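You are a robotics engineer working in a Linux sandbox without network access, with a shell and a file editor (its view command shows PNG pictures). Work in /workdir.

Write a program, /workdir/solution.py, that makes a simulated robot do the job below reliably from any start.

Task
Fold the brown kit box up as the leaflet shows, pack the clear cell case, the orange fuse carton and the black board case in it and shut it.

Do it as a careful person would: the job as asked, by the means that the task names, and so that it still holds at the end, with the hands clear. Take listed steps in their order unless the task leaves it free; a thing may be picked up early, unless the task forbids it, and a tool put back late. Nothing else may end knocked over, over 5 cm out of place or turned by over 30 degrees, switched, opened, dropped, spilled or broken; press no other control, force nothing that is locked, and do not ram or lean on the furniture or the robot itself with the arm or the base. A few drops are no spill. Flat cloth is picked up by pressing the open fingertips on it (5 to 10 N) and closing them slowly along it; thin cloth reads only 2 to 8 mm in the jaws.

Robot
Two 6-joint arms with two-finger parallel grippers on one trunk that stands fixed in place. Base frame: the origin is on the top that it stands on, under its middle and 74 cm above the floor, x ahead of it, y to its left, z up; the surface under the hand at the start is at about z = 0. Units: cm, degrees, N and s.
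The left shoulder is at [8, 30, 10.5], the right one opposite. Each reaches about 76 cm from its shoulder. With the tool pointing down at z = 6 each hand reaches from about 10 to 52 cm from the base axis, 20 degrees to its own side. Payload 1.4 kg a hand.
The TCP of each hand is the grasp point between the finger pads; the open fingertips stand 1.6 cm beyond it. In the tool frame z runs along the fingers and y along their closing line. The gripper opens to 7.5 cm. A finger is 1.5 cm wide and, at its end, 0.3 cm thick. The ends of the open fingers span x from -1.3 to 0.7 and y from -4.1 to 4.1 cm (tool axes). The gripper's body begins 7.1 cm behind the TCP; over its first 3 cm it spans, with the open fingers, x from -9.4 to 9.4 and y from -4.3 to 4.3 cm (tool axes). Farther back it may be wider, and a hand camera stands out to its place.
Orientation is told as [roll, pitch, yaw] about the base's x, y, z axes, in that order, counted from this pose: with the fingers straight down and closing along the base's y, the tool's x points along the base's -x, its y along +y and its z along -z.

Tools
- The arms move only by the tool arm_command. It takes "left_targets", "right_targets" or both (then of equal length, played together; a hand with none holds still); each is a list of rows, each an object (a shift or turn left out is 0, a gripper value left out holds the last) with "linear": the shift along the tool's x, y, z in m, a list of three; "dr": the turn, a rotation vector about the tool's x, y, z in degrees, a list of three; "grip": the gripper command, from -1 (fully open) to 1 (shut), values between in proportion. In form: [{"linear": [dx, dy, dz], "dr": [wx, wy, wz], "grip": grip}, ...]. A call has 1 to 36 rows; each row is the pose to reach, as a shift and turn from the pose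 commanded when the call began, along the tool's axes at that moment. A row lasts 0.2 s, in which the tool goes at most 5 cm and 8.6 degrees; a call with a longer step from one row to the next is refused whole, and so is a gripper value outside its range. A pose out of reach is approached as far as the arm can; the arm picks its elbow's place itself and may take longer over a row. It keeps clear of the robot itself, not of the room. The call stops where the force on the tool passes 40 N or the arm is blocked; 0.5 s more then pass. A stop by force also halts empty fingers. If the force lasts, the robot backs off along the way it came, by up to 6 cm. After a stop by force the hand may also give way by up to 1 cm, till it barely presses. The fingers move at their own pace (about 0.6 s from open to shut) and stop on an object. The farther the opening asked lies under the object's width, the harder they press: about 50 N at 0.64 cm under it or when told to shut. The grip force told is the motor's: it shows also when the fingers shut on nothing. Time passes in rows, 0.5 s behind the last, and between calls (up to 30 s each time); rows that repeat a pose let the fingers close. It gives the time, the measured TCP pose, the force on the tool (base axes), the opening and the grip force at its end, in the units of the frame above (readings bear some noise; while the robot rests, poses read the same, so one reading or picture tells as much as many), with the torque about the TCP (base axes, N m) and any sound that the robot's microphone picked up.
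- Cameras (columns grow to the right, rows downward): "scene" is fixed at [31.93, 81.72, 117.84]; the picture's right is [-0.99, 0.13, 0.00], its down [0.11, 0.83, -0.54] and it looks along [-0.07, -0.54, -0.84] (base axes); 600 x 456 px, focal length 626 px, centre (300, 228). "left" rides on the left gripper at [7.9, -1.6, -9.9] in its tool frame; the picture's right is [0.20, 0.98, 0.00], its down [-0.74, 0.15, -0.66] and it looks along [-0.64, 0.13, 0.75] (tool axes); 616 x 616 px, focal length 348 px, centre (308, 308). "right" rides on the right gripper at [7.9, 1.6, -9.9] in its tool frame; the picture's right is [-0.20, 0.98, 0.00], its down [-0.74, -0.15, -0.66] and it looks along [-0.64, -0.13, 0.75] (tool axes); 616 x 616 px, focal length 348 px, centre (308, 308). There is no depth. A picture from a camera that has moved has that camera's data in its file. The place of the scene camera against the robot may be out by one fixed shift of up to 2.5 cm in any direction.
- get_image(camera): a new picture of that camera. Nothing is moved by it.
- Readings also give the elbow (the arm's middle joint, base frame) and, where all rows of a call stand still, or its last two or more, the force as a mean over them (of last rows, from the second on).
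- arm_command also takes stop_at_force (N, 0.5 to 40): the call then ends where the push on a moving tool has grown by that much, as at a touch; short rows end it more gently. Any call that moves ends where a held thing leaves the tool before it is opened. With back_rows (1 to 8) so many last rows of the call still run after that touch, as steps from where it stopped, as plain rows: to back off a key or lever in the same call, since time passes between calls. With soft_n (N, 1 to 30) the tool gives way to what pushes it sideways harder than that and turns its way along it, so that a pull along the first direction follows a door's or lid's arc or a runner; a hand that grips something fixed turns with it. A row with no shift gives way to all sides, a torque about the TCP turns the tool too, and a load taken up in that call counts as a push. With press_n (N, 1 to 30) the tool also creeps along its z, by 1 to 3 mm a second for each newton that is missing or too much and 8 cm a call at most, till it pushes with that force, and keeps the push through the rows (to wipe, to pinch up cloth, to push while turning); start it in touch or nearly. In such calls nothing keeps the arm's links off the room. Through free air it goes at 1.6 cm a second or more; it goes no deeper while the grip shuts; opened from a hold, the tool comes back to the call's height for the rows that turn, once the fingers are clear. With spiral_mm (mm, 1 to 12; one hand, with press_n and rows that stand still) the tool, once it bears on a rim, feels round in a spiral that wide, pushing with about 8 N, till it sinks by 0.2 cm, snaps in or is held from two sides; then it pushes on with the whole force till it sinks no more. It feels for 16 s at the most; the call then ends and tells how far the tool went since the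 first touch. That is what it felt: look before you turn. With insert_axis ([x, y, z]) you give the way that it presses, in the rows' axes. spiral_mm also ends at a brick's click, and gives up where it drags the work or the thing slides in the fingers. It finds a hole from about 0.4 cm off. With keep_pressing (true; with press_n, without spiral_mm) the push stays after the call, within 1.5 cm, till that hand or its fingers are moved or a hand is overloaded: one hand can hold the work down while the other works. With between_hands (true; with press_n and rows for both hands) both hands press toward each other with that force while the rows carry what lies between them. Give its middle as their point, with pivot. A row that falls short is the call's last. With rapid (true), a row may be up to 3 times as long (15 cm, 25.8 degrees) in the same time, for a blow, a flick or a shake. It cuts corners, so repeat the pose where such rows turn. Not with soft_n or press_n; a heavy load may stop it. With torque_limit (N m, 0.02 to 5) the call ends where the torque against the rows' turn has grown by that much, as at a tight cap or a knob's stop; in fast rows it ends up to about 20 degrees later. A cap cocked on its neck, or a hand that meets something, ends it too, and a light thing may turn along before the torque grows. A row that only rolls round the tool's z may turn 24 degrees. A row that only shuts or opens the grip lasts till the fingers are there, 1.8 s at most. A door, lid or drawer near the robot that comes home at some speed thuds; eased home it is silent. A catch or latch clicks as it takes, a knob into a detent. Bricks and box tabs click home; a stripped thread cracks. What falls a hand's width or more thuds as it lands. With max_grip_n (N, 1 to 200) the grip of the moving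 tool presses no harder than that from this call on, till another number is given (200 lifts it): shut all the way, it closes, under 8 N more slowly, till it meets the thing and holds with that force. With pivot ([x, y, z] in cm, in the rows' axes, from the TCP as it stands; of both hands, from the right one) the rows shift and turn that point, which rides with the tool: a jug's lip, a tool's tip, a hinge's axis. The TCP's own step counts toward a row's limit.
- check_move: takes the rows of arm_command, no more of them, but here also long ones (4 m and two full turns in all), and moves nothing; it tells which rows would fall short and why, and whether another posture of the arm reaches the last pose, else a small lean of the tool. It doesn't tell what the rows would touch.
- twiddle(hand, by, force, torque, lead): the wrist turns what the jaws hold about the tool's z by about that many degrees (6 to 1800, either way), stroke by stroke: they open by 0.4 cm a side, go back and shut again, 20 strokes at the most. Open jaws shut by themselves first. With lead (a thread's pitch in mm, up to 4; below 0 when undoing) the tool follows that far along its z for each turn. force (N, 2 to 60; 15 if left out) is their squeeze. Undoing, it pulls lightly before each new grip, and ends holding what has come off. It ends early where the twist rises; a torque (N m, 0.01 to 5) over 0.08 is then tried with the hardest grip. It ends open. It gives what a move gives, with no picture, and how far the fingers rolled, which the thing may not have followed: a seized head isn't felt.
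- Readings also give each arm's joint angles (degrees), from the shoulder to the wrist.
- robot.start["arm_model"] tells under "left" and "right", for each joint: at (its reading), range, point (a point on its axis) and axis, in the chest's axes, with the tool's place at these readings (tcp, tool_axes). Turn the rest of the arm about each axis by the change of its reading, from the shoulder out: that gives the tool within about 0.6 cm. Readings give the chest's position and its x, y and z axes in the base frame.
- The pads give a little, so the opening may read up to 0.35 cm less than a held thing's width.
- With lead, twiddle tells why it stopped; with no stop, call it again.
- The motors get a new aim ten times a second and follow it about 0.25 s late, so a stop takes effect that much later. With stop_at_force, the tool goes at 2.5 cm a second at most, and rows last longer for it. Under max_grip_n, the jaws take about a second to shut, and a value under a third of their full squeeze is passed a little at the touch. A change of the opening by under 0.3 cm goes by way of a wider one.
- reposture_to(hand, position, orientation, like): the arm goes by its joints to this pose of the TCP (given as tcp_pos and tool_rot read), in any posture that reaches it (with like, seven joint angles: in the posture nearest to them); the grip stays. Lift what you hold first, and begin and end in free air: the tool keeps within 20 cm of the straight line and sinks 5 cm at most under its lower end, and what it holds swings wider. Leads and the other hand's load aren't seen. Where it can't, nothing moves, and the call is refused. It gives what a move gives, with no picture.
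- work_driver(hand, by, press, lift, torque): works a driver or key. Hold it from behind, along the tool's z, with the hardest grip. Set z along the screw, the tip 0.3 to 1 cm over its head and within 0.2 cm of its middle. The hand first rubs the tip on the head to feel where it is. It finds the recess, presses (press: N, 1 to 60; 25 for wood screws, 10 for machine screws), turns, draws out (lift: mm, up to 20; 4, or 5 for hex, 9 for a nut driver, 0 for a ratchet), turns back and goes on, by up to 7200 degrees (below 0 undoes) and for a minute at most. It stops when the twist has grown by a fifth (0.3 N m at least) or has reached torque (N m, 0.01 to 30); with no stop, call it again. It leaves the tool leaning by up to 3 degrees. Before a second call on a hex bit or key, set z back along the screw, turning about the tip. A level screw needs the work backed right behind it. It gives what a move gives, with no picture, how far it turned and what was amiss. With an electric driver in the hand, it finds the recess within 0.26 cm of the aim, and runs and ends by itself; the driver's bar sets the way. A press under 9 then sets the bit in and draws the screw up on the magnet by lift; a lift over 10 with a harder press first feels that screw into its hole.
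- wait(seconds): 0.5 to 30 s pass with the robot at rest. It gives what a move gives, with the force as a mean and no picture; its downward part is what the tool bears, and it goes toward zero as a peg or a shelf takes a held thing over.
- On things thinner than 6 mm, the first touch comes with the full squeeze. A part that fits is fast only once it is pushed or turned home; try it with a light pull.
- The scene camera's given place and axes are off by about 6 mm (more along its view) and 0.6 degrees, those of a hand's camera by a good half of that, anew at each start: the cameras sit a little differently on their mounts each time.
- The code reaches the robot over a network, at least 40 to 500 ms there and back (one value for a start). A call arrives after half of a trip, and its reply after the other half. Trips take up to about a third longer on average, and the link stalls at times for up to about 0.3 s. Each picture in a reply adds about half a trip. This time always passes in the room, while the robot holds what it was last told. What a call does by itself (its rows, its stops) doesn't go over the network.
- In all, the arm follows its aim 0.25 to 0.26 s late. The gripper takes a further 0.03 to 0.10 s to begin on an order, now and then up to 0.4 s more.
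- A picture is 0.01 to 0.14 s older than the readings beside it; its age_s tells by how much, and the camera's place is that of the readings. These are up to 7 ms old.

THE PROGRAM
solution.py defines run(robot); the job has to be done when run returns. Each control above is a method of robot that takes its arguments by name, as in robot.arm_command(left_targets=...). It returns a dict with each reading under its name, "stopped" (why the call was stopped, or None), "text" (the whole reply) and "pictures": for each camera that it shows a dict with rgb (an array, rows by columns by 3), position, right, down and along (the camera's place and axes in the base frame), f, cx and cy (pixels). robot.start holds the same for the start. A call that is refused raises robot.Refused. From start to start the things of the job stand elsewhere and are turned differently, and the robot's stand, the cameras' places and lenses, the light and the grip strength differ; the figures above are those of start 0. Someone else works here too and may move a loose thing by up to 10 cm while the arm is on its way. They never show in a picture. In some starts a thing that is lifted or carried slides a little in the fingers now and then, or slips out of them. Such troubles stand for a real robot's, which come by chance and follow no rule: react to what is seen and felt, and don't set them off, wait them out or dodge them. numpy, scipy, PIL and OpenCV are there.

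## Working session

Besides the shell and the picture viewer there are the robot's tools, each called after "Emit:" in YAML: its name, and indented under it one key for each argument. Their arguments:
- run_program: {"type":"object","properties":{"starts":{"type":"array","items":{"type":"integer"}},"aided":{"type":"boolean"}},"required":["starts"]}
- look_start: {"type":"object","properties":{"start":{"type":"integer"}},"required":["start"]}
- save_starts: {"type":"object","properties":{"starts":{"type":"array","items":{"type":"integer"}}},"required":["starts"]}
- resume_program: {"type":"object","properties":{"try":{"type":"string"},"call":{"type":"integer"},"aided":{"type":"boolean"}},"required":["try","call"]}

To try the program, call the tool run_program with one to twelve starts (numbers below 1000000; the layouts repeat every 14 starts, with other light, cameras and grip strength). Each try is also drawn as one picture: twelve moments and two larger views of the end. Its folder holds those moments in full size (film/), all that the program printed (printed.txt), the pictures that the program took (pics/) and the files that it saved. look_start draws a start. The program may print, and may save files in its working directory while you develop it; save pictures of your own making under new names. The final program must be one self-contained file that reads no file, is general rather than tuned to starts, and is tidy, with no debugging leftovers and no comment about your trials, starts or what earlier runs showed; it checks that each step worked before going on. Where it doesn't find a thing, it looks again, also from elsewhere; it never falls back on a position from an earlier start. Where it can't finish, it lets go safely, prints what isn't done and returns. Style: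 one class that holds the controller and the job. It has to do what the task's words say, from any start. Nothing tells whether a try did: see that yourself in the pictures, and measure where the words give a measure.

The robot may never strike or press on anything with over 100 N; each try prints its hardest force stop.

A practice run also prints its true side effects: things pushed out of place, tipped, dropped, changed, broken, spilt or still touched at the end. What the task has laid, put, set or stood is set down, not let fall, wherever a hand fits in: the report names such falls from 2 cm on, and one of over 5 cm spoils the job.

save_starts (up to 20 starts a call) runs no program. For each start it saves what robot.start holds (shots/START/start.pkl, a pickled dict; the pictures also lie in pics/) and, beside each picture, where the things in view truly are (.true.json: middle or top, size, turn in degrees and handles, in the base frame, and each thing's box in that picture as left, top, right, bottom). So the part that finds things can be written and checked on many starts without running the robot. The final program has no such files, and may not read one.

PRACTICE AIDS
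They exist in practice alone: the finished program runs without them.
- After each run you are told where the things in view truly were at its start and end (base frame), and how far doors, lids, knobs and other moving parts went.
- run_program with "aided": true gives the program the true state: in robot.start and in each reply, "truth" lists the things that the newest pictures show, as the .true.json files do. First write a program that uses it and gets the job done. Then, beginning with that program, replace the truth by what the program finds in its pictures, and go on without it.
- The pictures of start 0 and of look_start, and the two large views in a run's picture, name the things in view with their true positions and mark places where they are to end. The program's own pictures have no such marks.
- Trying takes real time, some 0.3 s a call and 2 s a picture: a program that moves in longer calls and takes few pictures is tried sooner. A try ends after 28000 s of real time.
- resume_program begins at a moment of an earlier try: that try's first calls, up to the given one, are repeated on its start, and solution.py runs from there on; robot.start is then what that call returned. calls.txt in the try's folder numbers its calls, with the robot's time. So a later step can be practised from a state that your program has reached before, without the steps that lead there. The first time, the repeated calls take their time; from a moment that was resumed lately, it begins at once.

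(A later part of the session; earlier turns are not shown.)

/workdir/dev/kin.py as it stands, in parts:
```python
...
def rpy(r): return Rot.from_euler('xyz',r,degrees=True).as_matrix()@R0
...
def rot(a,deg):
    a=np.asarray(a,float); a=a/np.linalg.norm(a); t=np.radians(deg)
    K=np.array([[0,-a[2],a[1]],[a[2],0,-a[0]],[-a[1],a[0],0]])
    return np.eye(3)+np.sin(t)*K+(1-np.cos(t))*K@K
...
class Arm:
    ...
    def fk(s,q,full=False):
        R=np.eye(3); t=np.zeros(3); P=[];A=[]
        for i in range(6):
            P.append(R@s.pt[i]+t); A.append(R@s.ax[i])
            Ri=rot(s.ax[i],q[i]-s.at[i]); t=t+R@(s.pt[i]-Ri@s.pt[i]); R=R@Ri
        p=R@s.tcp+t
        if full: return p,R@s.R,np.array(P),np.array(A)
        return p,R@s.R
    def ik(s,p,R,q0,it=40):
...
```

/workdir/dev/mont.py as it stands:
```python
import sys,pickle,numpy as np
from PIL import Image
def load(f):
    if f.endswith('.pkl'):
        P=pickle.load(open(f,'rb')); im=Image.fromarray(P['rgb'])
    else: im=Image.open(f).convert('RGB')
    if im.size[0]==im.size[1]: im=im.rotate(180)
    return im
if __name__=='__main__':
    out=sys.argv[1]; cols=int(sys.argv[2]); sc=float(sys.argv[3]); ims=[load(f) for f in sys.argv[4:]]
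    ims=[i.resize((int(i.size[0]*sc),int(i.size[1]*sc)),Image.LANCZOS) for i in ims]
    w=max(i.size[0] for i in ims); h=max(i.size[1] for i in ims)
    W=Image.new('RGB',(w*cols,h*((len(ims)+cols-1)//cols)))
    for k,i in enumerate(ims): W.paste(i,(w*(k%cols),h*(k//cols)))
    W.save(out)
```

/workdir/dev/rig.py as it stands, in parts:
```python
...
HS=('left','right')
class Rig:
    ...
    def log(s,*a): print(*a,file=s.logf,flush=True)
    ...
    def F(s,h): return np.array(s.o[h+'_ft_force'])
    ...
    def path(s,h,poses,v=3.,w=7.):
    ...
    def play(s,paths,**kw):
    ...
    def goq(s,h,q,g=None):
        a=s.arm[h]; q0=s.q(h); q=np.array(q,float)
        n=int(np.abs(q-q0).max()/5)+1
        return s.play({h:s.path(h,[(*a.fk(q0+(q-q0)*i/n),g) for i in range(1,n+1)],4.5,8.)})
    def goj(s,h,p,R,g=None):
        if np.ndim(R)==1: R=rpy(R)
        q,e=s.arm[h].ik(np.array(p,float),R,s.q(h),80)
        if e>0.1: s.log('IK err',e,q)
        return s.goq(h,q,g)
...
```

```bash
cd /workdir; cat > dev/t3.py <<'E'
import sys; sys.path.insert(0,'/workdir/dev')
from flat import *
from scipy.optimize import least_squares
np.set_printoptions(precision=2,suppress=True,linewidth=170)
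E=pickle.load(open('/workdir/dev/E9.pkl','rb')); st=pickle.load(open('/workdir/shots/9/start.pkl','rb'))
def grav(arm,q):
    p,R,P,A=arm.fk(q,True)
    ms=[(1.2,(P[1]+P[2])/2,1),(1.0,(P[2]+P[3])/2,2),(0.45,(P[3]+P[4])/2,3),(0.4,(P[4]+P[5])/2,4),(0.7,p+R@[-4.4,0,-9.5],5)]
    return np.array([sum(A[j]@np.cross((x-P[j])/100,[0,0,-9.81*m]) for m,x,k in ms if k>=j) for j in range(6)])
for h in ('left','right'):
    arm=Arm(st,h); D=[e for e in E if e['h']==h]
    Mt=np.mean([e['R0'].T@(e['cam0'][0]-e['p0']) for e in D],0); MR=Rot.from_matrix([e['R0'].T@e['cam0'][1] for e in D]).mean().as_matrix()
    print(h,'mount',Mt,MR.T.round(4).tolist(), np.std([e['R0'].T@(e['cam0'][0]-e['p0']) for e in D],0))
    G=np.array([grav(arm,e['q']) for e in D]); Q=np.array([e['q'] for e in D]); dQ=np.sign(np.diff(np.vstack([Q[:1]*0,Q]),axis=0))
    for name,use in (('off',[]),('off+sag',[0]),('+sign',[0,1]),('+dir',[0,2]),('all',[0,1,2])):
        def res(x,raw=False):
            r=[];rr=[]
            for e,g,dq in zip(D,G,dQ):
                q=e['q']+x[:6]+x[12:18]*g*(0 in use)+x[18:24]*np.tanh(g/0.05)*(1 in use)+x[24:30]*dq*(2 in use)
                p,R=arm.fk(q); c=p+R@(Mt+x[6:9]); Rc=R@Rot.from_rotvec(x[9:12],degrees=True).as_matrix()@MR
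                d=np.r_[c-e['c'],Rot.from_matrix(Rc@e['R'].T).as_rotvec()]
                C=np.linalg.inv(e['info'])*0.6**2+np.diag([.03**2]*3+[.001**2]*3)
                r.append(np.linalg.cholesky(np.linalg.inv(C)).T@d)
                rr.append(np.r_[d[:3]+np.cross(d[3:],p-c),np.degrees(d[3:])])
            if raw: return np.array(rr)
            return np.r_[np.concatenate(r),x[:6]/3,x[6:9]/.3,x[9:12]/.4,x[12:]/3]
        o=least_squares(res,np.zeros(30),loss='soft_l1'); x=o.x
        print(name,'cost',round(o.cost),'tcp rms',res(x,True).std(0),'\n   off',x[:6],'mount',x[6:12],'sag',x[12:18],'sign',x[18:24],'dir',x[24:30])
E
time python3 dev/t3.py
```

```text
left mount [ 7.95 -1.61 -9.88] [[0.2035, 0.9791, -0.0001], [-0.7383, 0.1534, -0.6568], [-0.6431, 0.1338, 0.754]] [0.05 0.07 0.02]
off cost 187 tcp rms [0.14 0.12 0.1  0.18 0.2  0.22] 
   off [ 0.31  0.8  -0.04  0.77  2.36  0.86] mount [-0.13 -0.37 -0.27  0.16  0.67  0.08] sag [0. 0. 0. 0. 0. 0.] sign [0. 0. 0. 0. 0. 0.] dir [0. 0. 0. 0. 0. 0.]
off+sag cost 161 tcp rms [0.13 0.11 0.1  0.2  0.11 0.23] 
   off [0.27 0.48 0.14 0.75 2.26 0.81] mount [-0.09 -0.39 -0.03  0.15  0.58  0.08] sag [ 0.    0.03 -0.11  0.96  0.67  0.  ] sign [0. 0. 0. 0. 0. 0.] dir [0. 0. 0. 0. 0. 0.]
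+sign cost 157 tcp rms [0.13 0.1  0.1  0.2  0.1  0.24] 
   off [ 0.31  0.24  0.05 -0.31  2.28  0.85] mount [-0.1  -0.37 -0.06  0.16  0.59  0.08] sag [-0.    0.02 -0.08  0.82  0.06 -0.01] sign [ 0.    0.24  0.05  1.03  0.15 -0.1 ] dir [0. 0. 0. 0. 0. 0.]
+dir cost 123 tcp rms [0.06 0.09 0.1  0.19 0.11 0.19] 
   off [0.28 0.46 0.23 0.67 2.26 0.81] mount [-0.16 -0.38 -0.07  0.18  0.54  0.09] sag [-0.    0.02 -0.09  0.95  0.78  0.12] sign [-0. -0. -0.  0.  0. -0.] dir [-0.13 -0.02  0.01 -0.02  0.04 -0.02]
all cost 119 tcp rms [0.06 0.09 0.1  0.19 0.1  0.2 ] 
   off [ 0.31  0.25  0.02 -1.05  2.28  0.84] mount [-0.17 -0.36 -0.1   0.19  0.55  0.08] sag [-0.    0.01 -0.04  0.76  0.42  0.11] sign [0.   0.25 0.02 1.74 0.08 3.17] dir [-0.14 -0.    0.04 -0.    0.02 -0.02]
right mount [ 7.89  1.64 -9.98] [[-0.2021, 0.9794, 0.0003], [-0.7388, -0.1522, -0.6565], [-0.6429, -0.133, 0.7543]] [0.02 0.02 0.01]
off cost 349 tcp rms [0.09 0.22 0.27 0.44 0.24 0.14] 
   off [ 1.4  -2.89  4.46 -5.46  0.1  -1.04] mount [ 0.05  0.26 -0.6   0.83  0.01 -0.09] sag [0. 0. 0. 0. 0. 0.] sign [0. 0. 0. 0. 0. 0.] dir [0. 0. 0. 0. 0. 0.]
off+sag cost 273 tcp rms [0.1  0.29 0.13 0.45 0.25 0.15] 
   off [ 1.15 -3.36  8.2  -4.29  0.19 -1.32] mount [ 0.15  0.33 -0.18  0.64 -0.19 -0.1 ] sag [-0.    0.12 -0.94  1.82  1.5  -0.03] sign [0. 0. 0. 0. 0. 0.] dir [0. 0. 0. 0. 0. 0.]
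+sign cost 272 tcp rms [0.1  0.28 0.13 0.45 0.25 0.15] 
   off [ 1.16 -1.65  4.09 -4.3   0.19 -1.31] mount [ 0.16  0.32 -0.19  0.63 -0.19 -0.1 ] sag [ 0.    0.12 -0.94  1.86  1.88 -0.03] sign [-0.   -1.65  4.1  -0.02 -0.08 -0.53] dir [0. 0. 0. 0. 0. 0.]
+dir cost 257 tcp rms [0.1  0.29 0.11 0.48 0.3  0.12] 
   off [ 1.13 -3.15  8.44 -4.32  0.13 -1.33] mount [ 0.17  0.37 -0.23  0.79 -0.37 -0.1 ] sag [-0.    0.1  -0.98  1.74  1.1  -0.04] sign [ 0. -0. -0. -0.  0.  0.] dir [-0.07  0.08 -0.02 -0.14 -0.08  0.02]
all cost 255 tcp rms [0.1  0.29 0.11 0.47 0.31 0.11] 
   off [ 1.17 -1.58  4.2  -4.46  0.11 -1.29] mount [ 0.17  0.35 -0.28  0.82 -0.34 -0.1 ] sag [ 0.    0.11 -0.95  2.02  1.22 -0.05] sign [-0.   -1.58  4.2  -0.11 -0.05 -0.99] dir [-0.07  0.08 -0.02 -0.14 -0.09  0.02]
real	0m30.402s
user	0m30.393s
sys	0m0.064s
```

```bash
cd /workdir; cat > dev/t4.py <<'E'
import sys; sys.path.insert(0,'/workdir/dev')
from flat import *
from scipy.optimize import least_squares
np.set_printoptions(precision=2,suppress=True,linewidth=170)
E=pickle.load(open('/workdir/dev/E9.pkl','rb')); st=pickle.load(open('/workdir/shots/9/start.pkl','rb'))
exec(open('/workdir/dev/t3.py').read().split("for h in")[0].split("start.pkl','rb'))")[1])
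for h in ('left','right'):
    arm=Arm(st,h); D=[e for e in E if e['h']==h]
    Mt=np.median([e['R0'].T@(e['cam0'][0]-e['p0']) for e in D],0); MR=Rot.from_matrix([e['R0'].T@e['cam0'][1] for e in D]).mean().as_matrix()
    print(h,Mt)
    G=np.array([grav(arm,e['q']) for e in D]); Q=np.array([e['q'] for e in D]); dQ=np.sign(np.diff(np.vstack([Q[:1]*0,Q]),axis=0))
    Ls=[np.linalg.cholesky(np.linalg.inv(np.linalg.inv(e['info'])*0.6**2+np.diag([.03**2]*3+[.001**2]*3))).T for e in D]
    for name,use in (('off+tool',[3]),('off+world',[4]),('off+base',[5]),('tool+sag',[0,3]),('all',[0,2,3,4,5])):
        def res(x,raw=False):
            r=[];rr=[]
            for e,g,dq,L in zip(D,G,dQ,Ls):
                q=e['q']+x[:6]+x[12:18]*g*(0 in use)+x[18:24]*dq*(2 in use)
                p,R=arm.fk(q)
                if 3 in use: R=R@Rot.from_rotvec(x[24:27],degrees=True).as_matrix()
                if 4 in use: R=Rot.from_rotvec(x[27:30],degrees=True).as_matrix()@R
                if 5 in use:
                    B=Rot.from_rotvec(x[30:33],degrees=True).as_matrix(); p=B@(p-arm.pt[0])+arm.pt[0]+x[33:36]/5; R=B@R
                c=p+R@(Mt+x[6:9]); Rc=R@Rot.from_rotvec(x[9:12],degrees=True).as_matrix()@MR
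                d=np.r_[c-e['c'],Rot.from_matrix(Rc@e['R'].T).as_rotvec()]
                r.append(L@d); rr.append(np.r_[d[:3]+np.cross(d[3:],p-c),np.degrees(d[3:])])
            if raw: return np.array(rr)
            return np.r_[np.concatenate(r),x[:6]/3,x[6:9]/.3,x[9:12]/.4,x[12:]/3]
        o=least_squares(res,np.zeros(36),loss='soft_l1',max_nfev=25); x=o.x
        print(name,'cost',round(o.cost),'tcp rms',res(x,True).std(0),'\n   off',x[:6],'mount',x[6:12],'sag',x[12:18],'dir',x[18:24],'\n   tool',x[24:27],'world',x[27:30],'base',x[30:33],x[33:36]/5)
E
time python3 dev/t4.py
```

```text
left [ 7.95 -1.58 -9.88]
off+tool cost 186 tcp rms [0.14 0.12 0.1  0.18 0.2  0.22] 
   off [ 0.31  0.8  -0.04  0.76  2.36  1.4 ] mount [-0.02 -0.38 -0.18  0.07 -0.03  0.07] sag [-0. -0.  0. -0. -0.  0.] dir [ 0. -0.  0. -0.  0.  0.] 
   tool [0.09 0.71 0.55] world [0. 0. 0.] base [0. 0. 0.] [0. 0. 0.]
off+world cost 142 tcp rms [0.15 0.1  0.06 0.16 0.14 0.2 ] 
   off [0.06 0.77 0.26 0.4  1.33 1.23] mount [-0.11 -0.29 -0.28  0.18  0.59  0.05] sag [-0. -0. -0. -0.  0.  0.] dir [ 0. -0.  0. -0.  0. -0.] 
   tool [-0.  0. -0.] world [ 0.58 -1.02 -0.34] base [0. 0. 0.] [0. 0. 0.]
off+base cost 119 tcp rms [0.12 0.09 0.05 0.17 0.11 0.19] 
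   off [ 0.23 -0.04  0.48  0.69  1.34  1.3 ] mount [-0.16 -0.28 -0.27  0.16  0.58  0.07] sag [ 0. -0.  0. -0. -0.  0.] dir [-0. -0.  0.  0. -0.  0.] 
   tool [-0.  0.  0.] world [-0.  0. -0.] base [ 0.84 -0.89 -0.23] [ 0.42  0.03 -0.12]
tool+sag cost 160 tcp rms [0.13 0.11 0.1  0.2  0.11 0.23] 
   off [0.27 0.48 0.14 0.74 2.27 1.38] mount [-0.01 -0.39  0.04  0.08  0.02  0.07] sag [ 0.    0.03 -0.11  0.95  0.66  0.  ] dir [-0. -0. -0.  0. -0. -0.] 
   tool [0.07 0.57 0.58] world [0. 0. 0.] base [0. 0. 0.] [0. 0. 0.]
all cost 41 tcp rms [0.05 0.06 0.04 0.13 0.09 0.13] 
   off [0.11 0.29 1.25 0.89 1.33 1.35] mount [-0.11 -0.31 -0.16  0.06 -0.06  0.06] sag [-0.    0.02 -0.2   0.7   0.82 -0.04] dir [-0.16 -0.03 -0.01 -0.01 -0.   -0.04] 
   tool [0.15 0.57 0.31] world [-0.11 -0.18 -0.  ] base [ 0.2  -0.95 -0.11] [ 0.24 -0.14 -0.27]
right [ 7.89  1.64 -9.98]
off+tool cost 348 tcp rms [0.09 0.22 0.27 0.45 0.24 0.14] 
   off [ 1.4  -2.9   4.47 -5.46  0.09 -0.31] mount [ 0.06  0.06 -0.62  0.01 -0.05 -0.03] sag [ 0.  0.  0. -0.  0. -0.] dir [-0.  0. -0. -0.  0. -0.] 
   tool [ 0.84  0.05 -0.8 ] world [0. 0. 0.] base [0. 0. 0.] [0. 0. 0.]
off+world cost 283 tcp rms [0.19 0.14 0.22 0.16 0.23 0.16] 
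   off [ 2.49 -1.97  4.06 -5.37  0.17 -1.62] mount [-0.01 -0.06 -0.84  0.31  0.14 -0.02] sag [-0. -0. -0. -0. -0.  0.] dir [ 0.  0. -0.  0.  0.  0.] 
   tool [0. 0. 0.] world [-0.53 -0.69 -1.63] base [0. 0. 0.] [0. 0. 0.]
off+base cost 116 tcp rms [0.05 0.07 0.07 0.13 0.2  0.16] 
   off [ 0.2  -0.44  1.6  -4.34  0.44 -1.97] mount [ 0.02  0.17 -0.15  0.3   0.17 -0.09] sag [ 0.  0.  0. -0. -0. -0.] dir [ 0.  0. -0. -0.  0.  0.] 
   tool [-0.  0.  0.] world [-0. -0.  0.] base [-0.43 -0.66  0.2 ] [-1.04  0.23  0.05]
tool+sag cost 271 tcp rms [0.1  0.29 0.13 0.45 0.25 0.15] 
   off [ 1.14 -3.35  8.24 -4.3   0.17 -0.19] mount [ 0.12  0.13 -0.23 -0.02 -0.01 -0.04] sag [ 0.    0.12 -0.95  1.83  1.5  -0.03] dir [ 0. -0.  0.  0.  0. -0.] 
   tool [ 0.67 -0.19 -1.2 ] world [0. 0. 0.] base [0. 0. 0.] [0. 0. 0.]
all cost 31 tcp rms [0.03 0.04 0.03 0.07 0.08 0.07] 
   off [ 0.07  0.06  2.11 -3.95  0.37 -0.77] mount [ 0.05  0.05  0.2  -0.02  0.06 -0.03] sag [-0.    0.03 -0.19  0.91  1.39  0.01] dir [-0.14 -0.01 -0.01 -0.05 -0.04 -0.03] 
   tool [ 0.48 -0.09 -1.24] world [-0.03 -0.03  0.27] base [-0.03 -0.95  0.07] [-1.06  0.26  0.28]
real	0m29.067s
user	0m29.147s
sys	0m0.065s
```

```bash
cd /workdir
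cat >> dev/t4.py <<'E'
    pickle.dump(dict(x=x,Mt=Mt,MR=MR),open(f'/workdir/dev/cal9_{h}.pkl','wb'))
E
sed -i "s/(('off+tool',\[3\]),('off+world',\[4\]),('off+base',\[5\]),('tool+sag',\[0,3\]),('all',\[0,2,3,4,5\]))/(('all',[0,2,3,5]),)/" dev/t4.py; python3 dev/t4.py
cat > dev/rig2.py <<'E'
from rig import *
TIP=np.array([0.,0,1.6])
def grav(arm,q):
    p,R,P,A=arm.fk(q,True)
    ms=[(1.2,(P[1]+P[2])/2,1),(1.0,(P[2]+P[3])/2,2),(0.45,(P[3]+P[4])/2,3),(0.4,(P[4]+P[5])/2,4),(0.7,p+R@[-4.4,0,-9.5],5)]
    return np.array([sum(A[j]@np.cross((x-P[j])/100,[0,0,-9.81*m]) for m,x,k in ms if k>=j) for j in range(6)])
def grip(w): return float(np.clip(1-2*w/7.5,-1,1))
def frame(z,y):
    z=np.array(z,float); z/=np.linalg.norm(z); y=np.array(y,float); y-=z*(y@z); y/=np.linalg.norm(y)
    return np.array([np.cross(y,z),y,z]).T
class Rig2(Rig):
    """poses are true fingertip poses in the box frame"""
    def __init__(s,robot):
        super().__init__(robot); s.cal={h:pickle.load(open(f'/workdir/dev/cal9_{h}.pkl','rb')) for h in HS}
        s.bc=np.array([20.88,-14.1,0]); s.bR=rot([0,0,1],229.)
        s.aim={h:s.tip(h) for h in HS}
    def tfk(s,h,q):
        x=s.cal[h]['x']; a=s.arm[h]
        p,R=a.fk(q+x[:6]+x[12:18]*grav(a,q)); R=R@Rot.from_rotvec(x[24:27],degrees=True).as_matrix()
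        B=Rot.from_rotvec(x[30:33],degrees=True).as_matrix()
        return B@(p-a.pt[0])+a.pt[0]+x[33:36]/5,B@R
    def cam(s,h):
        c=s.cal[h]; x=c['x']; p,R=s.tfk(h,s.q(h))
        return p+R@(c['Mt']+x[6:9]),R@Rot.from_rotvec(x[9:12],degrees=True).as_matrix()@c['MR']
    def tip(s,h):
        p,R=s.tfk(h,s.q(h)); return s.bR.T@(p+R@TIP-s.bc),s.bR.T@R
    def tocmd(s,h,p,R,q):
        R=s.bR@R; p=s.bR@p+s.bc-R@TIP; a=s.arm[h]; pc,Rc=p,R
        for _ in range(3):
            q,e=a.ik(pc,Rc,q,60); pt,Rt=s.tfk(h,q); pn,Rn=a.fk(q)
            pc=pn+p-pt; Rc=R@Rt.T@Rn
        if e>0.1: s.log('   IK fail',h,p,q,e)
        return pc,Rc,q
    def rebox(s):
        for t in s.o.get('truth') or []:
            if t['name']=='brown kit box':
                old=(s.bc,s.bR); s.bc=np.r_[t['centre'][:2],0]; s.bR=rot([0,0,1],t['yaw']+90)
                for h in HS: s.aim[h]=(s.bR.T@(old[1]@s.aim[h][0]+old[0]-s.bc),s.bR.T@old[1]@s.aim[h][1])
    def conv(s,h,poses,v,w):
        keep=s.cmd[h]; s.cmd[h]=s.aim[h]; P=s.path(h,poses,v,w); s.cmd[h]=keep; q=s.q(h); out=[]
        for p,R,g in P:
            pc,Rc,q=s.tocmd(h,p,R,q); out.append((pc,Rc,g))
        s.aim[h]=P[-1][:2]
        return s.path(h,out,4.9,8.5)
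    def tl(s):
        T=s.o.get('truth') or []
        return ' '.join(f"{''.join(w[0] for w in t['name'].split()[3:]) if t['name'][14:] not in ('lid',) else 'lid'}={t['now']:.0f}" for t in T if 'now' in t and abs(t['now'])>0.5)+' '+str([(t['centre'],t['yaw'],t['tilt']) for t in T if t['name']=='brown kit box'])
    def mv(s,h,poses,v=2.,w=6.,tag='',**kw):
        if isinstance(h,str): poses={h:poses}
        else: poses=dict(zip(h,poses))
        lg=s.log; s.log=lambda *a: lg(*a) if str(a[0]).startswith('  ') else None
        ok=s.play({k:s.conv(k,P,v,w) for k,P in poses.items()},**kw); s.log=lg
        for k in poses:
            p,R=s.tip(k); dr=Rot.from_matrix(R@s.aim[k][1].T).as_rotvec(degrees=True)
            s.log(f"#{s.n} {tag} {k[0]} tip{p} err{p-s.aim[k][0]} dr{dr.round(1)} F{(s.bR.T@s.F(k)).round(1)} w{s.o[k+'_gripper_width']} |",s.tl())
            if not ok: s.aim[k]=(p,R)
        return ok
    def jmv(s,h,p,R,g=None):
        pc,Rc,q=s.tocmd(h,np.array(p,float),R,np.array([0,10,90,60,90,0.])); s.goq(h,q,g); s.aim[h]=(np.array(p,float),R)
    def pic(s,c,name=None):
        o=s.r.get_image(camera=c); s.n+=1; s.o=dict(s.o,truth=o.get('truth'))
        P=dict(o['pictures'][c]); P['truth']=o.get('truth'); P['o']={k:v for k,v in s.o.items() if k not in('pictures','truth','text')}
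        if c!='scene': P['tcam']=s.cam(c)
        P['tools']={h:s.tfk(h,s.q(h)) for h in HS}
        if name: pickle.dump(P,open(name+'.pkl','wb'))
        s.log(f'#{s.n} pic',c,name,s.tl()); return P
E
cat > solution.py <<'E'
import sys; sys.path.insert(0,'/workdir/dev')
from rig2 import *
def run(robot):
    g=Rig2(robot); B=g.bR.T
    # finger close-ups
    g.goj('left',[28,8,9],[0,0,-40])
    g.goj('right',[20,-8,19],[0,-25,60]); g.pic('right','g0')
    g.goj('left',[27,6,7],[0,0,-35],1); g.o=g.r.wait(seconds=1); g.pic('right','g1')
    g.goj('left',[27,6,7],[0,0,55],1); g.o=g.r.wait(seconds=.5); g.pic('right','g2')
    g.goj('left',[27,6,7],[0,0,55],-1); g.o=g.r.wait(seconds=1); g.pic('right','g3')
    g.goj('left',[27,6,9],[0,0,-40],1)
    g.goj('right',[28,-25,12],[0,0,30],1)
    # holder
    RL=B@rpy([0,-25,-65])
    g.jmv('left',[-1,-1,5],RL,1)
    g.mv('left',[([-1,-1,1.5],RL)],tag='pre')
    for z in (1.0,0.5,0,-0.5,-1.0,-1.5): g.mv('left',[([-1,-1,z],RL)],v=0.5,tag='down')
    RR=frame([0,0,-1],[0,-1,0])
    g.jmv('right',[0,14.2,4],RR,1)
    for z in (1.0,0.5,0,-0.3): g.mv('right',[([0,14.2,z],RR)],v=0.5,tag='down')
    g.pic('right','p0'); g.pic('left','p0l')
    for y in (13.6,13.2,12.8): g.mv('right',[([0,y,-0.2],RR)],v=0.5,tag='in')
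    for a in (10,20,30,45,60,75,90,105):
        r=3.6; g.mv('right',[([0,9.15+0.3+(r-0.3)*np.cos(np.radians(a)),r*np.sin(np.radians(min(a,50)))*0.9-0.1],RR)],v=0.4,tag=f'a{a}')
        if a in (30,90): g.pic('right',f'p{a}')
    g.mv('right',[([0,14.2,3],RR)],v=1,tag='back')
    g.pic('right','p9'); g.pic('left','p9l')
    g.o=g.r.wait(seconds=10); g.log(g.tl())
E
```

```text
left [ 7.95 -1.58 -9.88]
all cost 41 tcp rms [0.05 0.06 0.04 0.13 0.09 0.13] 
   off [0.11 0.33 0.88 0.79 1.37 1.4 ] mount [-0.1  -0.31 -0.14  0.06 -0.05  0.07] sag [ 0.    0.03 -0.13  0.66  0.78 -0.03] dir [-0.16 -0.03 -0.01 -0.01 -0.01 -0.04] 
   tool [0.15 0.57 0.39] world [ 0. -0.  0.] base [ 0.11 -1.07 -0.11] [ 0.22 -0.12 -0.3 ]
right [ 7.89  1.64 -9.98]
all cost 32 tcp rms [0.03 0.04 0.03 0.07 0.08 0.07] 
   off [ 0.15  0.08  2.16 -3.93  0.44 -0.8 ] mount [ 0.05  0.06  0.18 -0.02  0.05 -0.03] sag [-0.    0.03 -0.2   0.9   1.41  0.  ] dir [-0.14 -0.01 -0.01 -0.05 -0.04 -0.03] 
   tool [ 0.47 -0.08 -1.31] world [ 0. -0.  0.] base [-0.02 -0.97  0.15] [-1.03  0.23  0.25]
```

Emit:
run_program:
  starts: [9]
  aided: true

```text
start 9: the program ran to its end; ended at 96 s after 46 calls; force stops 10, the hardest at 43 N; side effects: packing bin was pushed out of place; packing bin is still touched; picture: runs/005_start9/film.png
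truly, at the start (base frame, cm): brown kit box middle [20.9, -14.1, 0.2], turned 139.0 degrees; clear cell case middle [0.9, -11.5, 1.2], turned 148.0 degrees; brown kit box inside top [20.8, -14.3, 0.3], turned 139.0 degrees; orange fuse carton middle [20.2, 21.5, 1.4], turned -114.0 degrees; black board case middle [10.8, -47.2, 1.1], turned 38.0 degrees; parts bin middle [53.5, 35.0, 6.3], turned -90.0 degrees; brown kit box left side middle [29.2, -21.5, 0.2], turned to 0.0 degrees (shut 90.0, open 0.0); brown kit box left front ear middle [34.8, -15.1, 0.2], turned to 0.0 degrees (shut 90.0, open 0.0); brown kit box left back ear middle [23.7, -27.7, 0.2], turned to 0.0 degrees (shut 90.0, open 0.0); leaflet middle [54.7, -15.6, 13.3], turned -85.0 degrees; brown kit box left lid wing middle [17.6, -33.2, 0.2], turned to 0.0 degrees (shut 90.0, open 0.0); brown kit box front wall middle [26.4, -7.8, 0.2], turned to -0.0 degrees (shut 90.0, open 0.0); brown kit box back wall middle [15.3, -20.4, 0.2], turned to -0.0 degrees (shut 90.0, open 0.0); brown kit box wall top middle [27.9, -6.1, 0.2], turned to -0.0 degrees (shut 90.0, open 0.0); brown kit box inner wall middle [29.4, -4.4, 0.2], turned to 0.0 degrees (shut 90.0, open 0.0); brown kit box lid middle [10.2, -26.3, 0.2], turned to -0.0 degrees (shut 90.0, open 0.0)
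truly, at the end (base frame, cm): brown kit box middle [12.3, -26.2, 0.2], turned 133.0 degrees; clear cell case middle [0.9, -11.5, 1.2], turned 148.0 degrees; brown kit box inside top [12.2, -26.3, 0.3], turned 133.0 degrees; black board case middle [9.3, -51.1, 1.1], turned 85.0 degrees; brown kit box inner wall middle [21.7, -17.4, 0.2], turned to 0.0 degrees (shut 90.0, open 0.0); brown kit box wall top middle [20.1, -18.9, 0.2], turned to 0.0 degrees (shut 90.0, open 0.0); brown kit box front wall middle [18.4, -20.5, 0.2], turned to -0.0 degrees (shut 90.0, open 0.0); brown kit box left front ear middle [26.1, -28.5, 0.2], turned to 0.0 degrees (shut 90.0, open 0.0); brown kit box right front ear middle [10.9, -12.3, 0.2], turned to 0.0 degrees (shut 90.0, open 0.0); parts bin middle [35.6, -7.9, 6.3], turned -87.0 degrees; brown kit box left side middle [19.9, -34.3, 0.2], turned to -0.0 degrees (shut 90.0, open 0.0); brown kit box right side middle [4.7, -18.1, 0.2], turned to 0.0 degrees (shut 90.0, open 0.0); brown kit box back wall middle [6.2, -31.9, 0.2], turned to 0.0 degrees (shut 90.0, open 0.0); brown kit box right back ear middle [-1.3, -23.8, 0.2], turned to 0.1 degrees (shut 90.0, open 0.0); brown kit box left back ear middle [13.8, -40.0, 0.2], turned to 0.0 degrees (shut 90.0, open 0.0); leaflet middle [50.0, -45.0, 13.3], turned -69.0 degrees
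truly, parts that move: brown kit box left side turns from 90 (shut) to 0 (open) degrees: 0 at the start, 0 to 0 on the way, -0 at the end; brown kit box left front ear turns from 90 (shut) to 0 (open) degrees: 0 at the start, 0 to 0 on the way, 0 at the end; brown kit box left back ear turns from 90 (shut) to 0 (open) degrees: 0 at the start, 0 to 0.1 on the way, 0 at the end; brown kit box left lid wing turns from 90 (shut) to 0 (open) degrees: 0 at the start, 0 to 0 on the way, -0 at the end; brown kit box front wall turns from 90 (shut) to 0 (open) degrees: -0 at the start, -0 to -0 on the way, -0 at the end; brown kit box back wall turns from 90 (shut) to 0 (open) degrees: -0 at the start, -0 to -0 on the way, 0 at the end; brown kit box wall top turns from 90 (shut) to 0 (open) degrees: -0 at the start, -0 to -0 on the way, 0 at the end; brown kit box inner wall turns from 90 (shut) to 0 (open) degrees: 0 at the start, 0 to 0 on the way, 0 at the end
```

```bash
cd /workdir; head -20 runs/005_start9/log.txt | cut -c1-250; python3 dev/mont.py pics/a.png 4 0.6 runs/005_start9/film/0[0-7]*.png
```

```text
#1 t2.5 l p[28.7   8.64  9.28] r[  1.7  -0.3 -39.7] F[1.8 1.6 1. ] w7.51 q[43.6 18.5 90.3 71.  91.7  3.9] aim [28.  8.  9.] [ -0.  -0. -40.]
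#2 t5.6 r p[19.91 -7.99 18.94] r[  1.1 -24.4  59.5] F[2.6 4.8 5.2] w7.5 q[ 56.7 -13.7 102.5  66.8  87.7  -2.6] aim [20. -8. 19.] [  0. -25.  60.]
#3 pic right g0  [([20.9, -14.1, 0.2], 139.0, 0)]
#4 t6.9 l p[28.68  7.06  9.06] r[  3.4  -3.4 -34.6] F[ 4.   1.3 13.6] w0.03 q[45.9 18.4 90.6 68.4 94.  11.3] aim [27.  6.  7.] [  0.  -0. -35.]
#5 pic right g1  [([20.9, -14.1, 0.2], 139.0, 0)]
#6 t13.2 l p[28.81  4.01  9.51] r[-8.2  0.3 52.3] F[ 0.7 -4.5 10.6] w0.15 q[ 41.5   7.8 103.6  60.3  90.2  93.8] aim [27.  6.  7.] [ 0.  0. 55.]
#7 pic right g2  [([20.9, -14.1, 0.2], 139.0, 0)]
#8 t16.0 l p[27.29  5.68  7.53] r[-1.8  0.1 54.2] F[-0.9  1.   0.9] w7.49 q[ 41.    9.1 106.2  62.9  90.1  95.2] aim [27.  6.  7.] [ 0. -0. 55.]
#9 pic right g3  [([20.9, -14.1, 0.2], 139.0, 0)]
#10 t22.3 l p[27.02  6.34  8.89] r[  0.1   0.1 -37.3] F[-0.3  4.1 -0.9] w0.37 q[47.1 19.7 89.6 70.8 90.1  9.8] aim [27.  6.  9.] [  0.   0. -40.]
#11 t24.8 r p[ 28.39 -24.72  12.47] r[-0.3 -1.4 29.6] F[ 2.3 -0.1  2.4] w0.01 q[ 15.8  -1.3 105.7  74.1  89.9 -13.8] aim [ 28. -25.  12.] [ 0. -0. 30.]
#12 t26.9 l p[ 20.65 -10.42   7.01] r[ -0.4 -23.4 -64. ] F[ 0.3  5.6 -0.8] w0.2 q[70.3 23.6 89.  44.1 92.2  5.9] aim [ 20.37 -12.61   7.23] [ -2.09 -27.15 -65.33]
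#13 pre l tip[-1.58 -0.12  4.28] err[-0.58  0.88  2.78] dr[3.  0.5 1.3] F[-2.5  0.2 10.5] w0.13 |  [([12.7, -25.4, 0.2], 135.0, 0)]
#14 down l tip[-1.57 -0.1   4.24] err[-0.57  0.9   3.24] dr[3.2 0.4 1.3] F[ 0.7  1.6 13.4] w0.11 |  [([12.7, -25.4, 0.2], 135.0, 0)]
#15 down l tip[-1.56 -0.08  4.19] err[-0.56  0.92  3.69] dr[3.5 0.3 1.3] F[-0.7  1.5 15.5] w0.11 |  [([12.7, -25.4, 0.2], 135.0, 0)]
#16 down l tip[-1.47 -0.08  4.21] err[-0.47  0.92  4.21] dr[ 4.1 -0.1  1.2] F[-2.1  0.1 16. ] w0.1 |  [([12.7, -25.4, 0.2], 135.0, 0)]
#17 down l tip[-0.73  0.84  3.97] err[0.27 1.84 4.47] dr[ 6.1 -1.6  1. ] F[-2.7 -2.1 11.9] w0.01 |  [([12.4, -25.9, 0.2], 134.0, 0)]
#18 down l tip[-0.46  1.25  3.9 ] err[0.54 2.25 4.9 ] dr[ 7.  -2.3  0.9] F[-1.7  0.3 14.5] w0.01 |  [([12.4, -26.1, 0.2], 133.0, 0)]
#19 down l tip[-0.22  1.61  3.87] err[0.78 2.61 5.37] dr[ 7.9 -2.9  0.9] F[-3.2 -4.1 14.7] w0.01 |  [([12.3, -26.2, 0.2], 133.0, 0)]
#20 t34.9 r p[ 30.56 -24.9    9.53] r[ 1.3  2.2 45.7] F[-7.3 -5.4 22.5] w0.01 q[ 16.5   6.3 105.1  71.1  89.9 -29.1] aim [ 31.64 -23.91   5.72] [ 2.78  2.64 46.62]
```

View /workdir/pics/a.png

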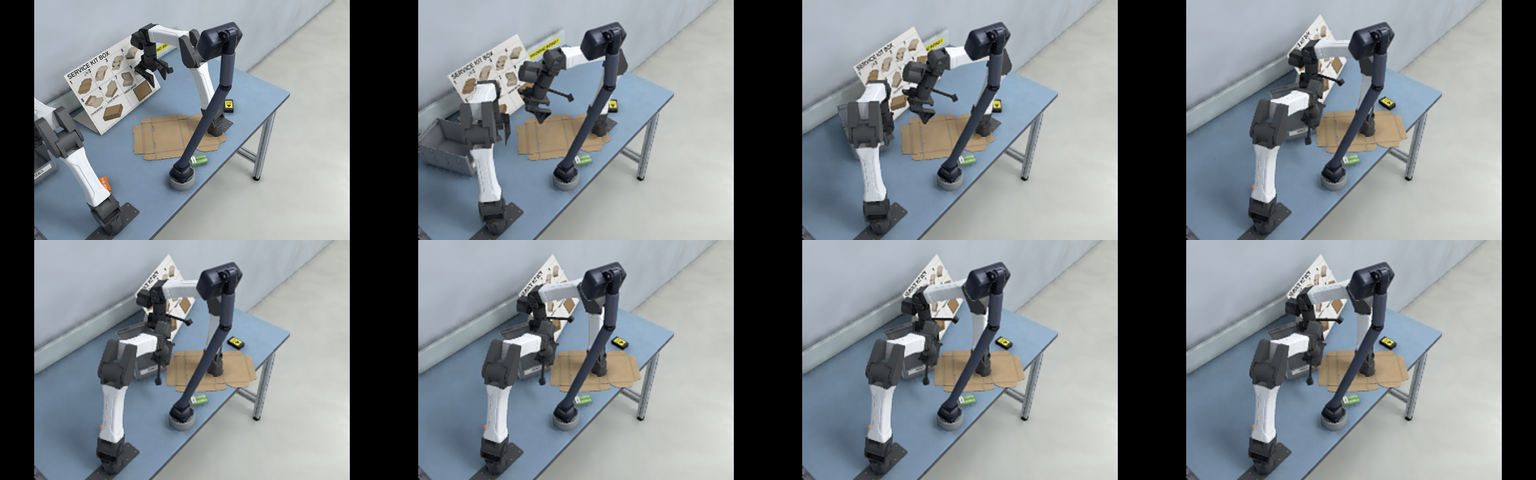

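```bash
cd /workdir
python3 - <<'E'
s=open('/workdir/solution.py').read()
s=s.replace("    # finger close-ups\n","    g.goj('left',[28,30,18],[0,-15,0]); g.goj('right',[28,-30,16],[0,-10,0]); g.goj('left',[26,14,14],[0,0,-30])\n")
open('/workdir/solution.py','w').write(s)
E
```

```text
(no output)
```

Emit:
run_program:
  starts: [9]
  aided: true

```text
start 9: the program ran to its end; ended at 73 s after 49 calls; force stops 0; side effects: kit box is still touched; picture: runs/006_start9/film.png
truly, at the start (base frame, cm): brown kit box middle [20.9, -14.1, 0.2], turned 139.0 degrees; clear cell case middle [0.9, -11.5, 1.2], turned 148.0 degrees; brown kit box inside top [20.8, -14.3, 0.3], turned 139.0 degrees; orange fuse carton middle [20.2, 21.5, 1.4], turned -114.0 degrees; black board case middle [10.8, -47.2, 1.1], turned 38.0 degrees; parts bin middle [53.5, 35.0, 6.3], turned -90.0 degrees; brown kit box left side middle [29.2, -21.5, 0.2], turned to 0.0 degrees (shut 90.0, open 0.0); brown kit box left front ear middle [34.8, -15.1, 0.2], turned to 0.0 degrees (shut 90.0, open 0.0); brown kit box left back ear middle [23.7, -27.7, 0.2], turned to 0.0 degrees (shut 90.0, open 0.0); leaflet middle [54.7, -15.6, 13.3], turned -85.0 degrees; brown kit box left lid wing middle [17.6, -33.2, 0.2], turned to 0.0 degrees (shut 90.0, open 0.0); brown kit box front wall middle [26.4, -7.8, 0.2], turned to -0.0 degrees (shut 90.0, open 0.0); brown kit box back wall middle [15.3, -20.4, 0.2], turned to -0.0 degrees (shut 90.0, open 0.0); brown kit box wall top middle [27.9, -6.1, 0.2], turned to -0.0 degrees (shut 90.0, open 0.0); brown kit box inner wall middle [29.4, -4.4, 0.2], turned to 0.0 degrees (shut 90.0, open 0.0); brown kit box lid middle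 [10.2, -26.3, 0.2], turned to -0.0 degrees (shut 90.0, open 0.0)
truly, at the end (base frame, cm): brown kit box middle [20.9, -14.2, 0.2], turned 139.0 degrees; clear cell case middle [0.9, -11.5, 1.2], turned 148.0 degrees; brown kit box inside top [20.8, -14.3, 0.3], turned 139.0 degrees; orange fuse carton middle [20.2, 21.5, 1.4], turned -114.0 degrees; black board case middle [10.8, -47.2, 1.1], turned 38.0 degrees; brown kit box left side middle [29.2, -21.5, 0.2], turned to 0.0 degrees (shut 90.0, open 0.0); brown kit box front wall middle [26.4, -7.9, 0.2], turned to 0.0 degrees (shut 90.0, open 0.0); brown kit box wall top middle [27.9, -6.2, 0.2], turned to -0.0 degrees (shut 90.0, open 0.0); brown kit box right side middle [12.5, -6.9, 0.2], turned to 0.0 degrees (shut 90.0, open 0.0); brown kit box back wall middle [15.4, -20.5, 0.2], turned to 0.0 degrees (shut 90.0, open 0.0); brown kit box left front ear middle [34.8, -15.1, 0.2], turned to 0.0 degrees (shut 90.0, open 0.0); brown kit box left back ear middle [23.7, -27.7, 0.2], turned to 0.0 degrees (shut 90.0, open 0.0); brown kit box inner wall middle [29.4, -4.5, 0.2], turned to -0.0 degrees (shut 90.0, open 0.0); brown kit box right front ear middle [18.2, -0.5, 0.2], turned to 0.0 degrees (shut 90.0, open 0.0); brown kit box left lid wing middle [17.6, -33.3, 0.2], turned to -0.0 degrees (shut 90.0, open 0.0); brown kit box lid middle [10.2, -26.4, 0.2], turned to -0.0 degrees (shut 90.0, open 0.0)
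truly, parts that move: brown kit box left side turns from 90 (shut) to 0 (open) degrees: 0 at the start, 0 to 0 on the way, 0 at the end; brown kit box left front ear turns from 90 (shut) to 0 (open) degrees: 0 at the start, 0 to 0 on the way, 0 at the end; brown kit box left back ear turns from 90 (shut) to 0 (open) degrees: 0 at the start, 0 to 0 on the way, 0 at the end; brown kit box left lid wing turns from 90 (shut) to 0 (open) degrees: 0 at the start, 0 to 0 on the way, -0 at the end; brown kit box front wall turns from 90 (shut) to 0 (open) degrees: -0 at the start, -0 to -0 on the way, 0 at the end; brown kit box back wall turns from 90 (shut) to 0 (open) degrees: -0 at the start, -0 to -0 on the way, 0 at the end; brown kit box wall top turns from 90 (shut) to 0 (open) degrees: -0 at the start, -0 to -0 on the way, -0 at the end; brown kit box inner wall turns from 90 (shut) to 0 (open) degrees: 0 at the start, 0 to 0 on the way, -0 at the end
```

```bash
cd /workdir; d=$(ls -d runs/* | tail -1); tail -n +15 $d/log.txt | cut -c1-250; python3 dev/mont.py pics/a.png 4 0.75 $d/g?.pkl $d/p0.pkl $d/p30.pkl $d/p90.pkl $d/p9l.pkl
```

```text
#15 t33.0 l p[ 20.19 -12.4    7.95] r[ -2.6 -27.5 -64.7] F[-0.4  1.7  1.7] w0.0 q[71.1 23.3 88.3 40.7 90.4  5.7] aim [ 20.37 -12.61   7.23] [ -2.09 -27.15 -65.33]
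#16 pre l tip[-0.91 -1.11  2.35] err[ 0.09 -0.11  0.85] dr[ 0.4 -0.7  0.3] F[-1.4 -0.3  2. ] w0.0 |  [([20.9, -14.1, 0.2], 139.0, 0)]
#17 down l tip[-0.91 -1.1   1.87] err[ 0.09 -0.1   0.87] dr[ 0.3 -0.6  0.3] F[-0.6 -0.1  3. ] w0.0 |  [([20.9, -14.1, 0.2], 139.0, 0)]
#18 down l tip[-0.9  -1.06  1.37] err[ 0.1  -0.06  0.87] dr[ 0.3 -0.6  0.3] F[ 0.2 -0.4  1.8] w0.0 |  [([20.9, -14.1, 0.2], 139.0, 0)]
#19 down l tip[-0.91 -1.05  0.79] err[ 0.09 -0.05  0.79] dr[ 0.2 -0.6  0.3] F[0.2 0.2 2.3] w0.0 |  [([20.9, -14.1, 0.2], 139.0, 0)]
#20 down l tip[-0.88 -0.99  0.45] err[0.12 0.01 0.95] dr[ 0.3 -0.6  0.3] F[1.4 2.9 4.4] w0.0 |  [([20.9, -14.1, 0.2], 139.0, 0)]
#21 down l tip[-0.89 -1.    0.41] err[0.11 0.   1.41] dr[ 0.3 -0.6  0.3] F[0.9 1.1 7.4] w0.0 |  [([20.9, -14.1, 0.2], 139.0, 0)]
#22 down l tip[-0.87 -0.97  0.34] err[0.13 0.03 1.84] dr[ 0.3 -0.6  0.3] F[0.3 0.8 9.1] w0.0 |  [([20.9, -14.1, 0.2], 139.0, 0)]
#23 t41.0 r p[ 31.81 -24.17   6.17] r[ 2.   2.4 46.1] F[-1.9 -0.6  2.6] w0.01 q[ 17.   11.2 107.3  64.6  89.5 -29. ] aim [ 31.64 -23.91   5.72] [ 2.78  2.64 46.62]
#24 down r tip[ 0.11 14.45  1.43] err[0.11 0.25 0.43] dr[ 0.7  0.1 -0.4] F[-0.6  0.8  1.9] w0.01 |  [([20.9, -14.1, 0.2], 139.0, 0)]
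#25 down r tip[ 0.05 14.49  0.93] err[0.05 0.29 0.43] dr[ 0.7  0.2 -0.4] F[0.3 0.9 3. ] w0.01 |  [([20.9, -14.1, 0.2], 139.0, 0)]
#26 down r tip[ 0.05 14.49  0.47] err[0.05 0.29 0.47] dr[ 0.6  0.1 -0.4] F[-0.4  0.9  2.6] w0.01 |  [([20.9, -14.1, 0.2], 139.0, 0)]
#27 down r tip[-0.   14.47  0.11] err[-0.    0.27  0.41] dr[ 0.6  0.1 -0.3] F[0.3 0.6 2.4] w0.01 |  [([20.9, -14.2, 0.2], 139.0, 0)]
#28 pic right p0  [([20.9, -14.2, 0.2], 139.0, 0)]
#29 pic left p0l  [([20.9, -14.2, 0.2], 139.0, 0)]
#30 in r tip[ 0.07 14.02 -0.06] err[0.07 0.42 0.14] dr[ 0.5 -0.3  0.1] F[-2.1  3.5  2.1] w0.01 |  [([20.9, -14.2, 0.2], 139.0, 0)]
#31 in r tip[ 0.09 13.91 -0.07] err[0.09 0.71 0.13] dr[ 0.8 -0.4  0.2] F[-2.8  4.   1.9] w0.01 |  [([20.9, -14.2, 0.2], 139.0, 0)]
#32 in r tip[ 0.05 13.56 -0.06] err[0.05 0.76 0.14] dr[ 1.2 -0.5  0.4] F[-3.4  3.4  1.7] w0.01 |  [([20.9, -14.2, 0.2], 139.0, 0)]
#33 a10 r tip[ 0.27 13.13 -0.01] err[ 0.27  0.43 -0.47] dr[ 0.5 -1.1  0.2] F[ 0.9  1.3 -2.9] w0.01 |  [([20.9, -14.2, 0.2], 139.0, 0)]
#34 a20 r tip[ 0.47 12.86  0.36] err[ 0.47  0.31 -0.65] dr[ 0.3 -1.3  0.2] F[-0.1  1.4 -2.4] w0.01 |  [([20.9, -14.2, 0.2], 139.0, 0)]
#35 a30 r tip[ 0.39 12.62  0.91] err[ 0.39  0.31 -0.61] dr[ 0.3 -1.2  0.3] F[ 1.5 -0.5 -3.7] w0.01 |  [([20.9, -14.2, 0.2], 139.0, 0)]
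#36 pic right p30  [([20.9, -14.2, 0.2], 139.0, 0)]
#37 a45 r tip[ 0.49 12.16  1.54] err[ 0.49  0.37 -0.65] dr[ 0.2 -1.2  0.2] F[ 0.1  1.9 -2.6] w0.01 |  [([20.9, -14.2, 0.2], 139.0, 0)]
#38 a60 r tip[ 0.21 11.53  1.94] err[ 0.21  0.43 -0.44] dr[ 0.3 -0.7  0.2] F[ 0.1  0.6 -2.6] w0.01 |  [([20.9, -14.2, 0.2], 139.0, 0)]
#39 a75 r tip[-0.19 10.94  2.23] err[-0.19  0.64 -0.15] dr[0.6 0.  0.2] F[-2.5  2.2  0.3] w0.01 |  [([20.9, -14.2, 0.2], 139.0, 0)]
#40 a90 r tip[-0.16  9.93  2.16] err[-0.16  0.48 -0.22] dr[ 0.5 -0.3  0.4] F[-3.4  1.4 -0.7] w0.01 |  [([20.9, -14.2, 0.2], 139.0, 0)]
#41 pic right p90  [([20.9, -14.2, 0.2], 139.0, 0)]
#42 a105 r tip[-0.1   9.08  2.17] err[-0.1   0.49 -0.21] dr[ 0.5 -0.3  0.4] F[-4.7  3.4  1. ] w0.01 |  [([20.9, -14.2, 0.2], 139.0, 0)]
#43 back r tip[ 0.11 14.3   3.02] err[0.11 0.1  0.02] dr[ 0.6  0.3 -0.1] F[ 6.7 -3.7 -1.5] w0.01 |  [([20.9, -14.2, 0.2], 139.0, 0)]
#44 pic right p9  [([20.9, -14.2, 0.2], 139.0, 0)]
#45 pic left p9l  [([20.9, -14.2, 0.2], 139.0, 0)]
 [([20.9, -14.2, 0.2], 139.0, 0)]
```

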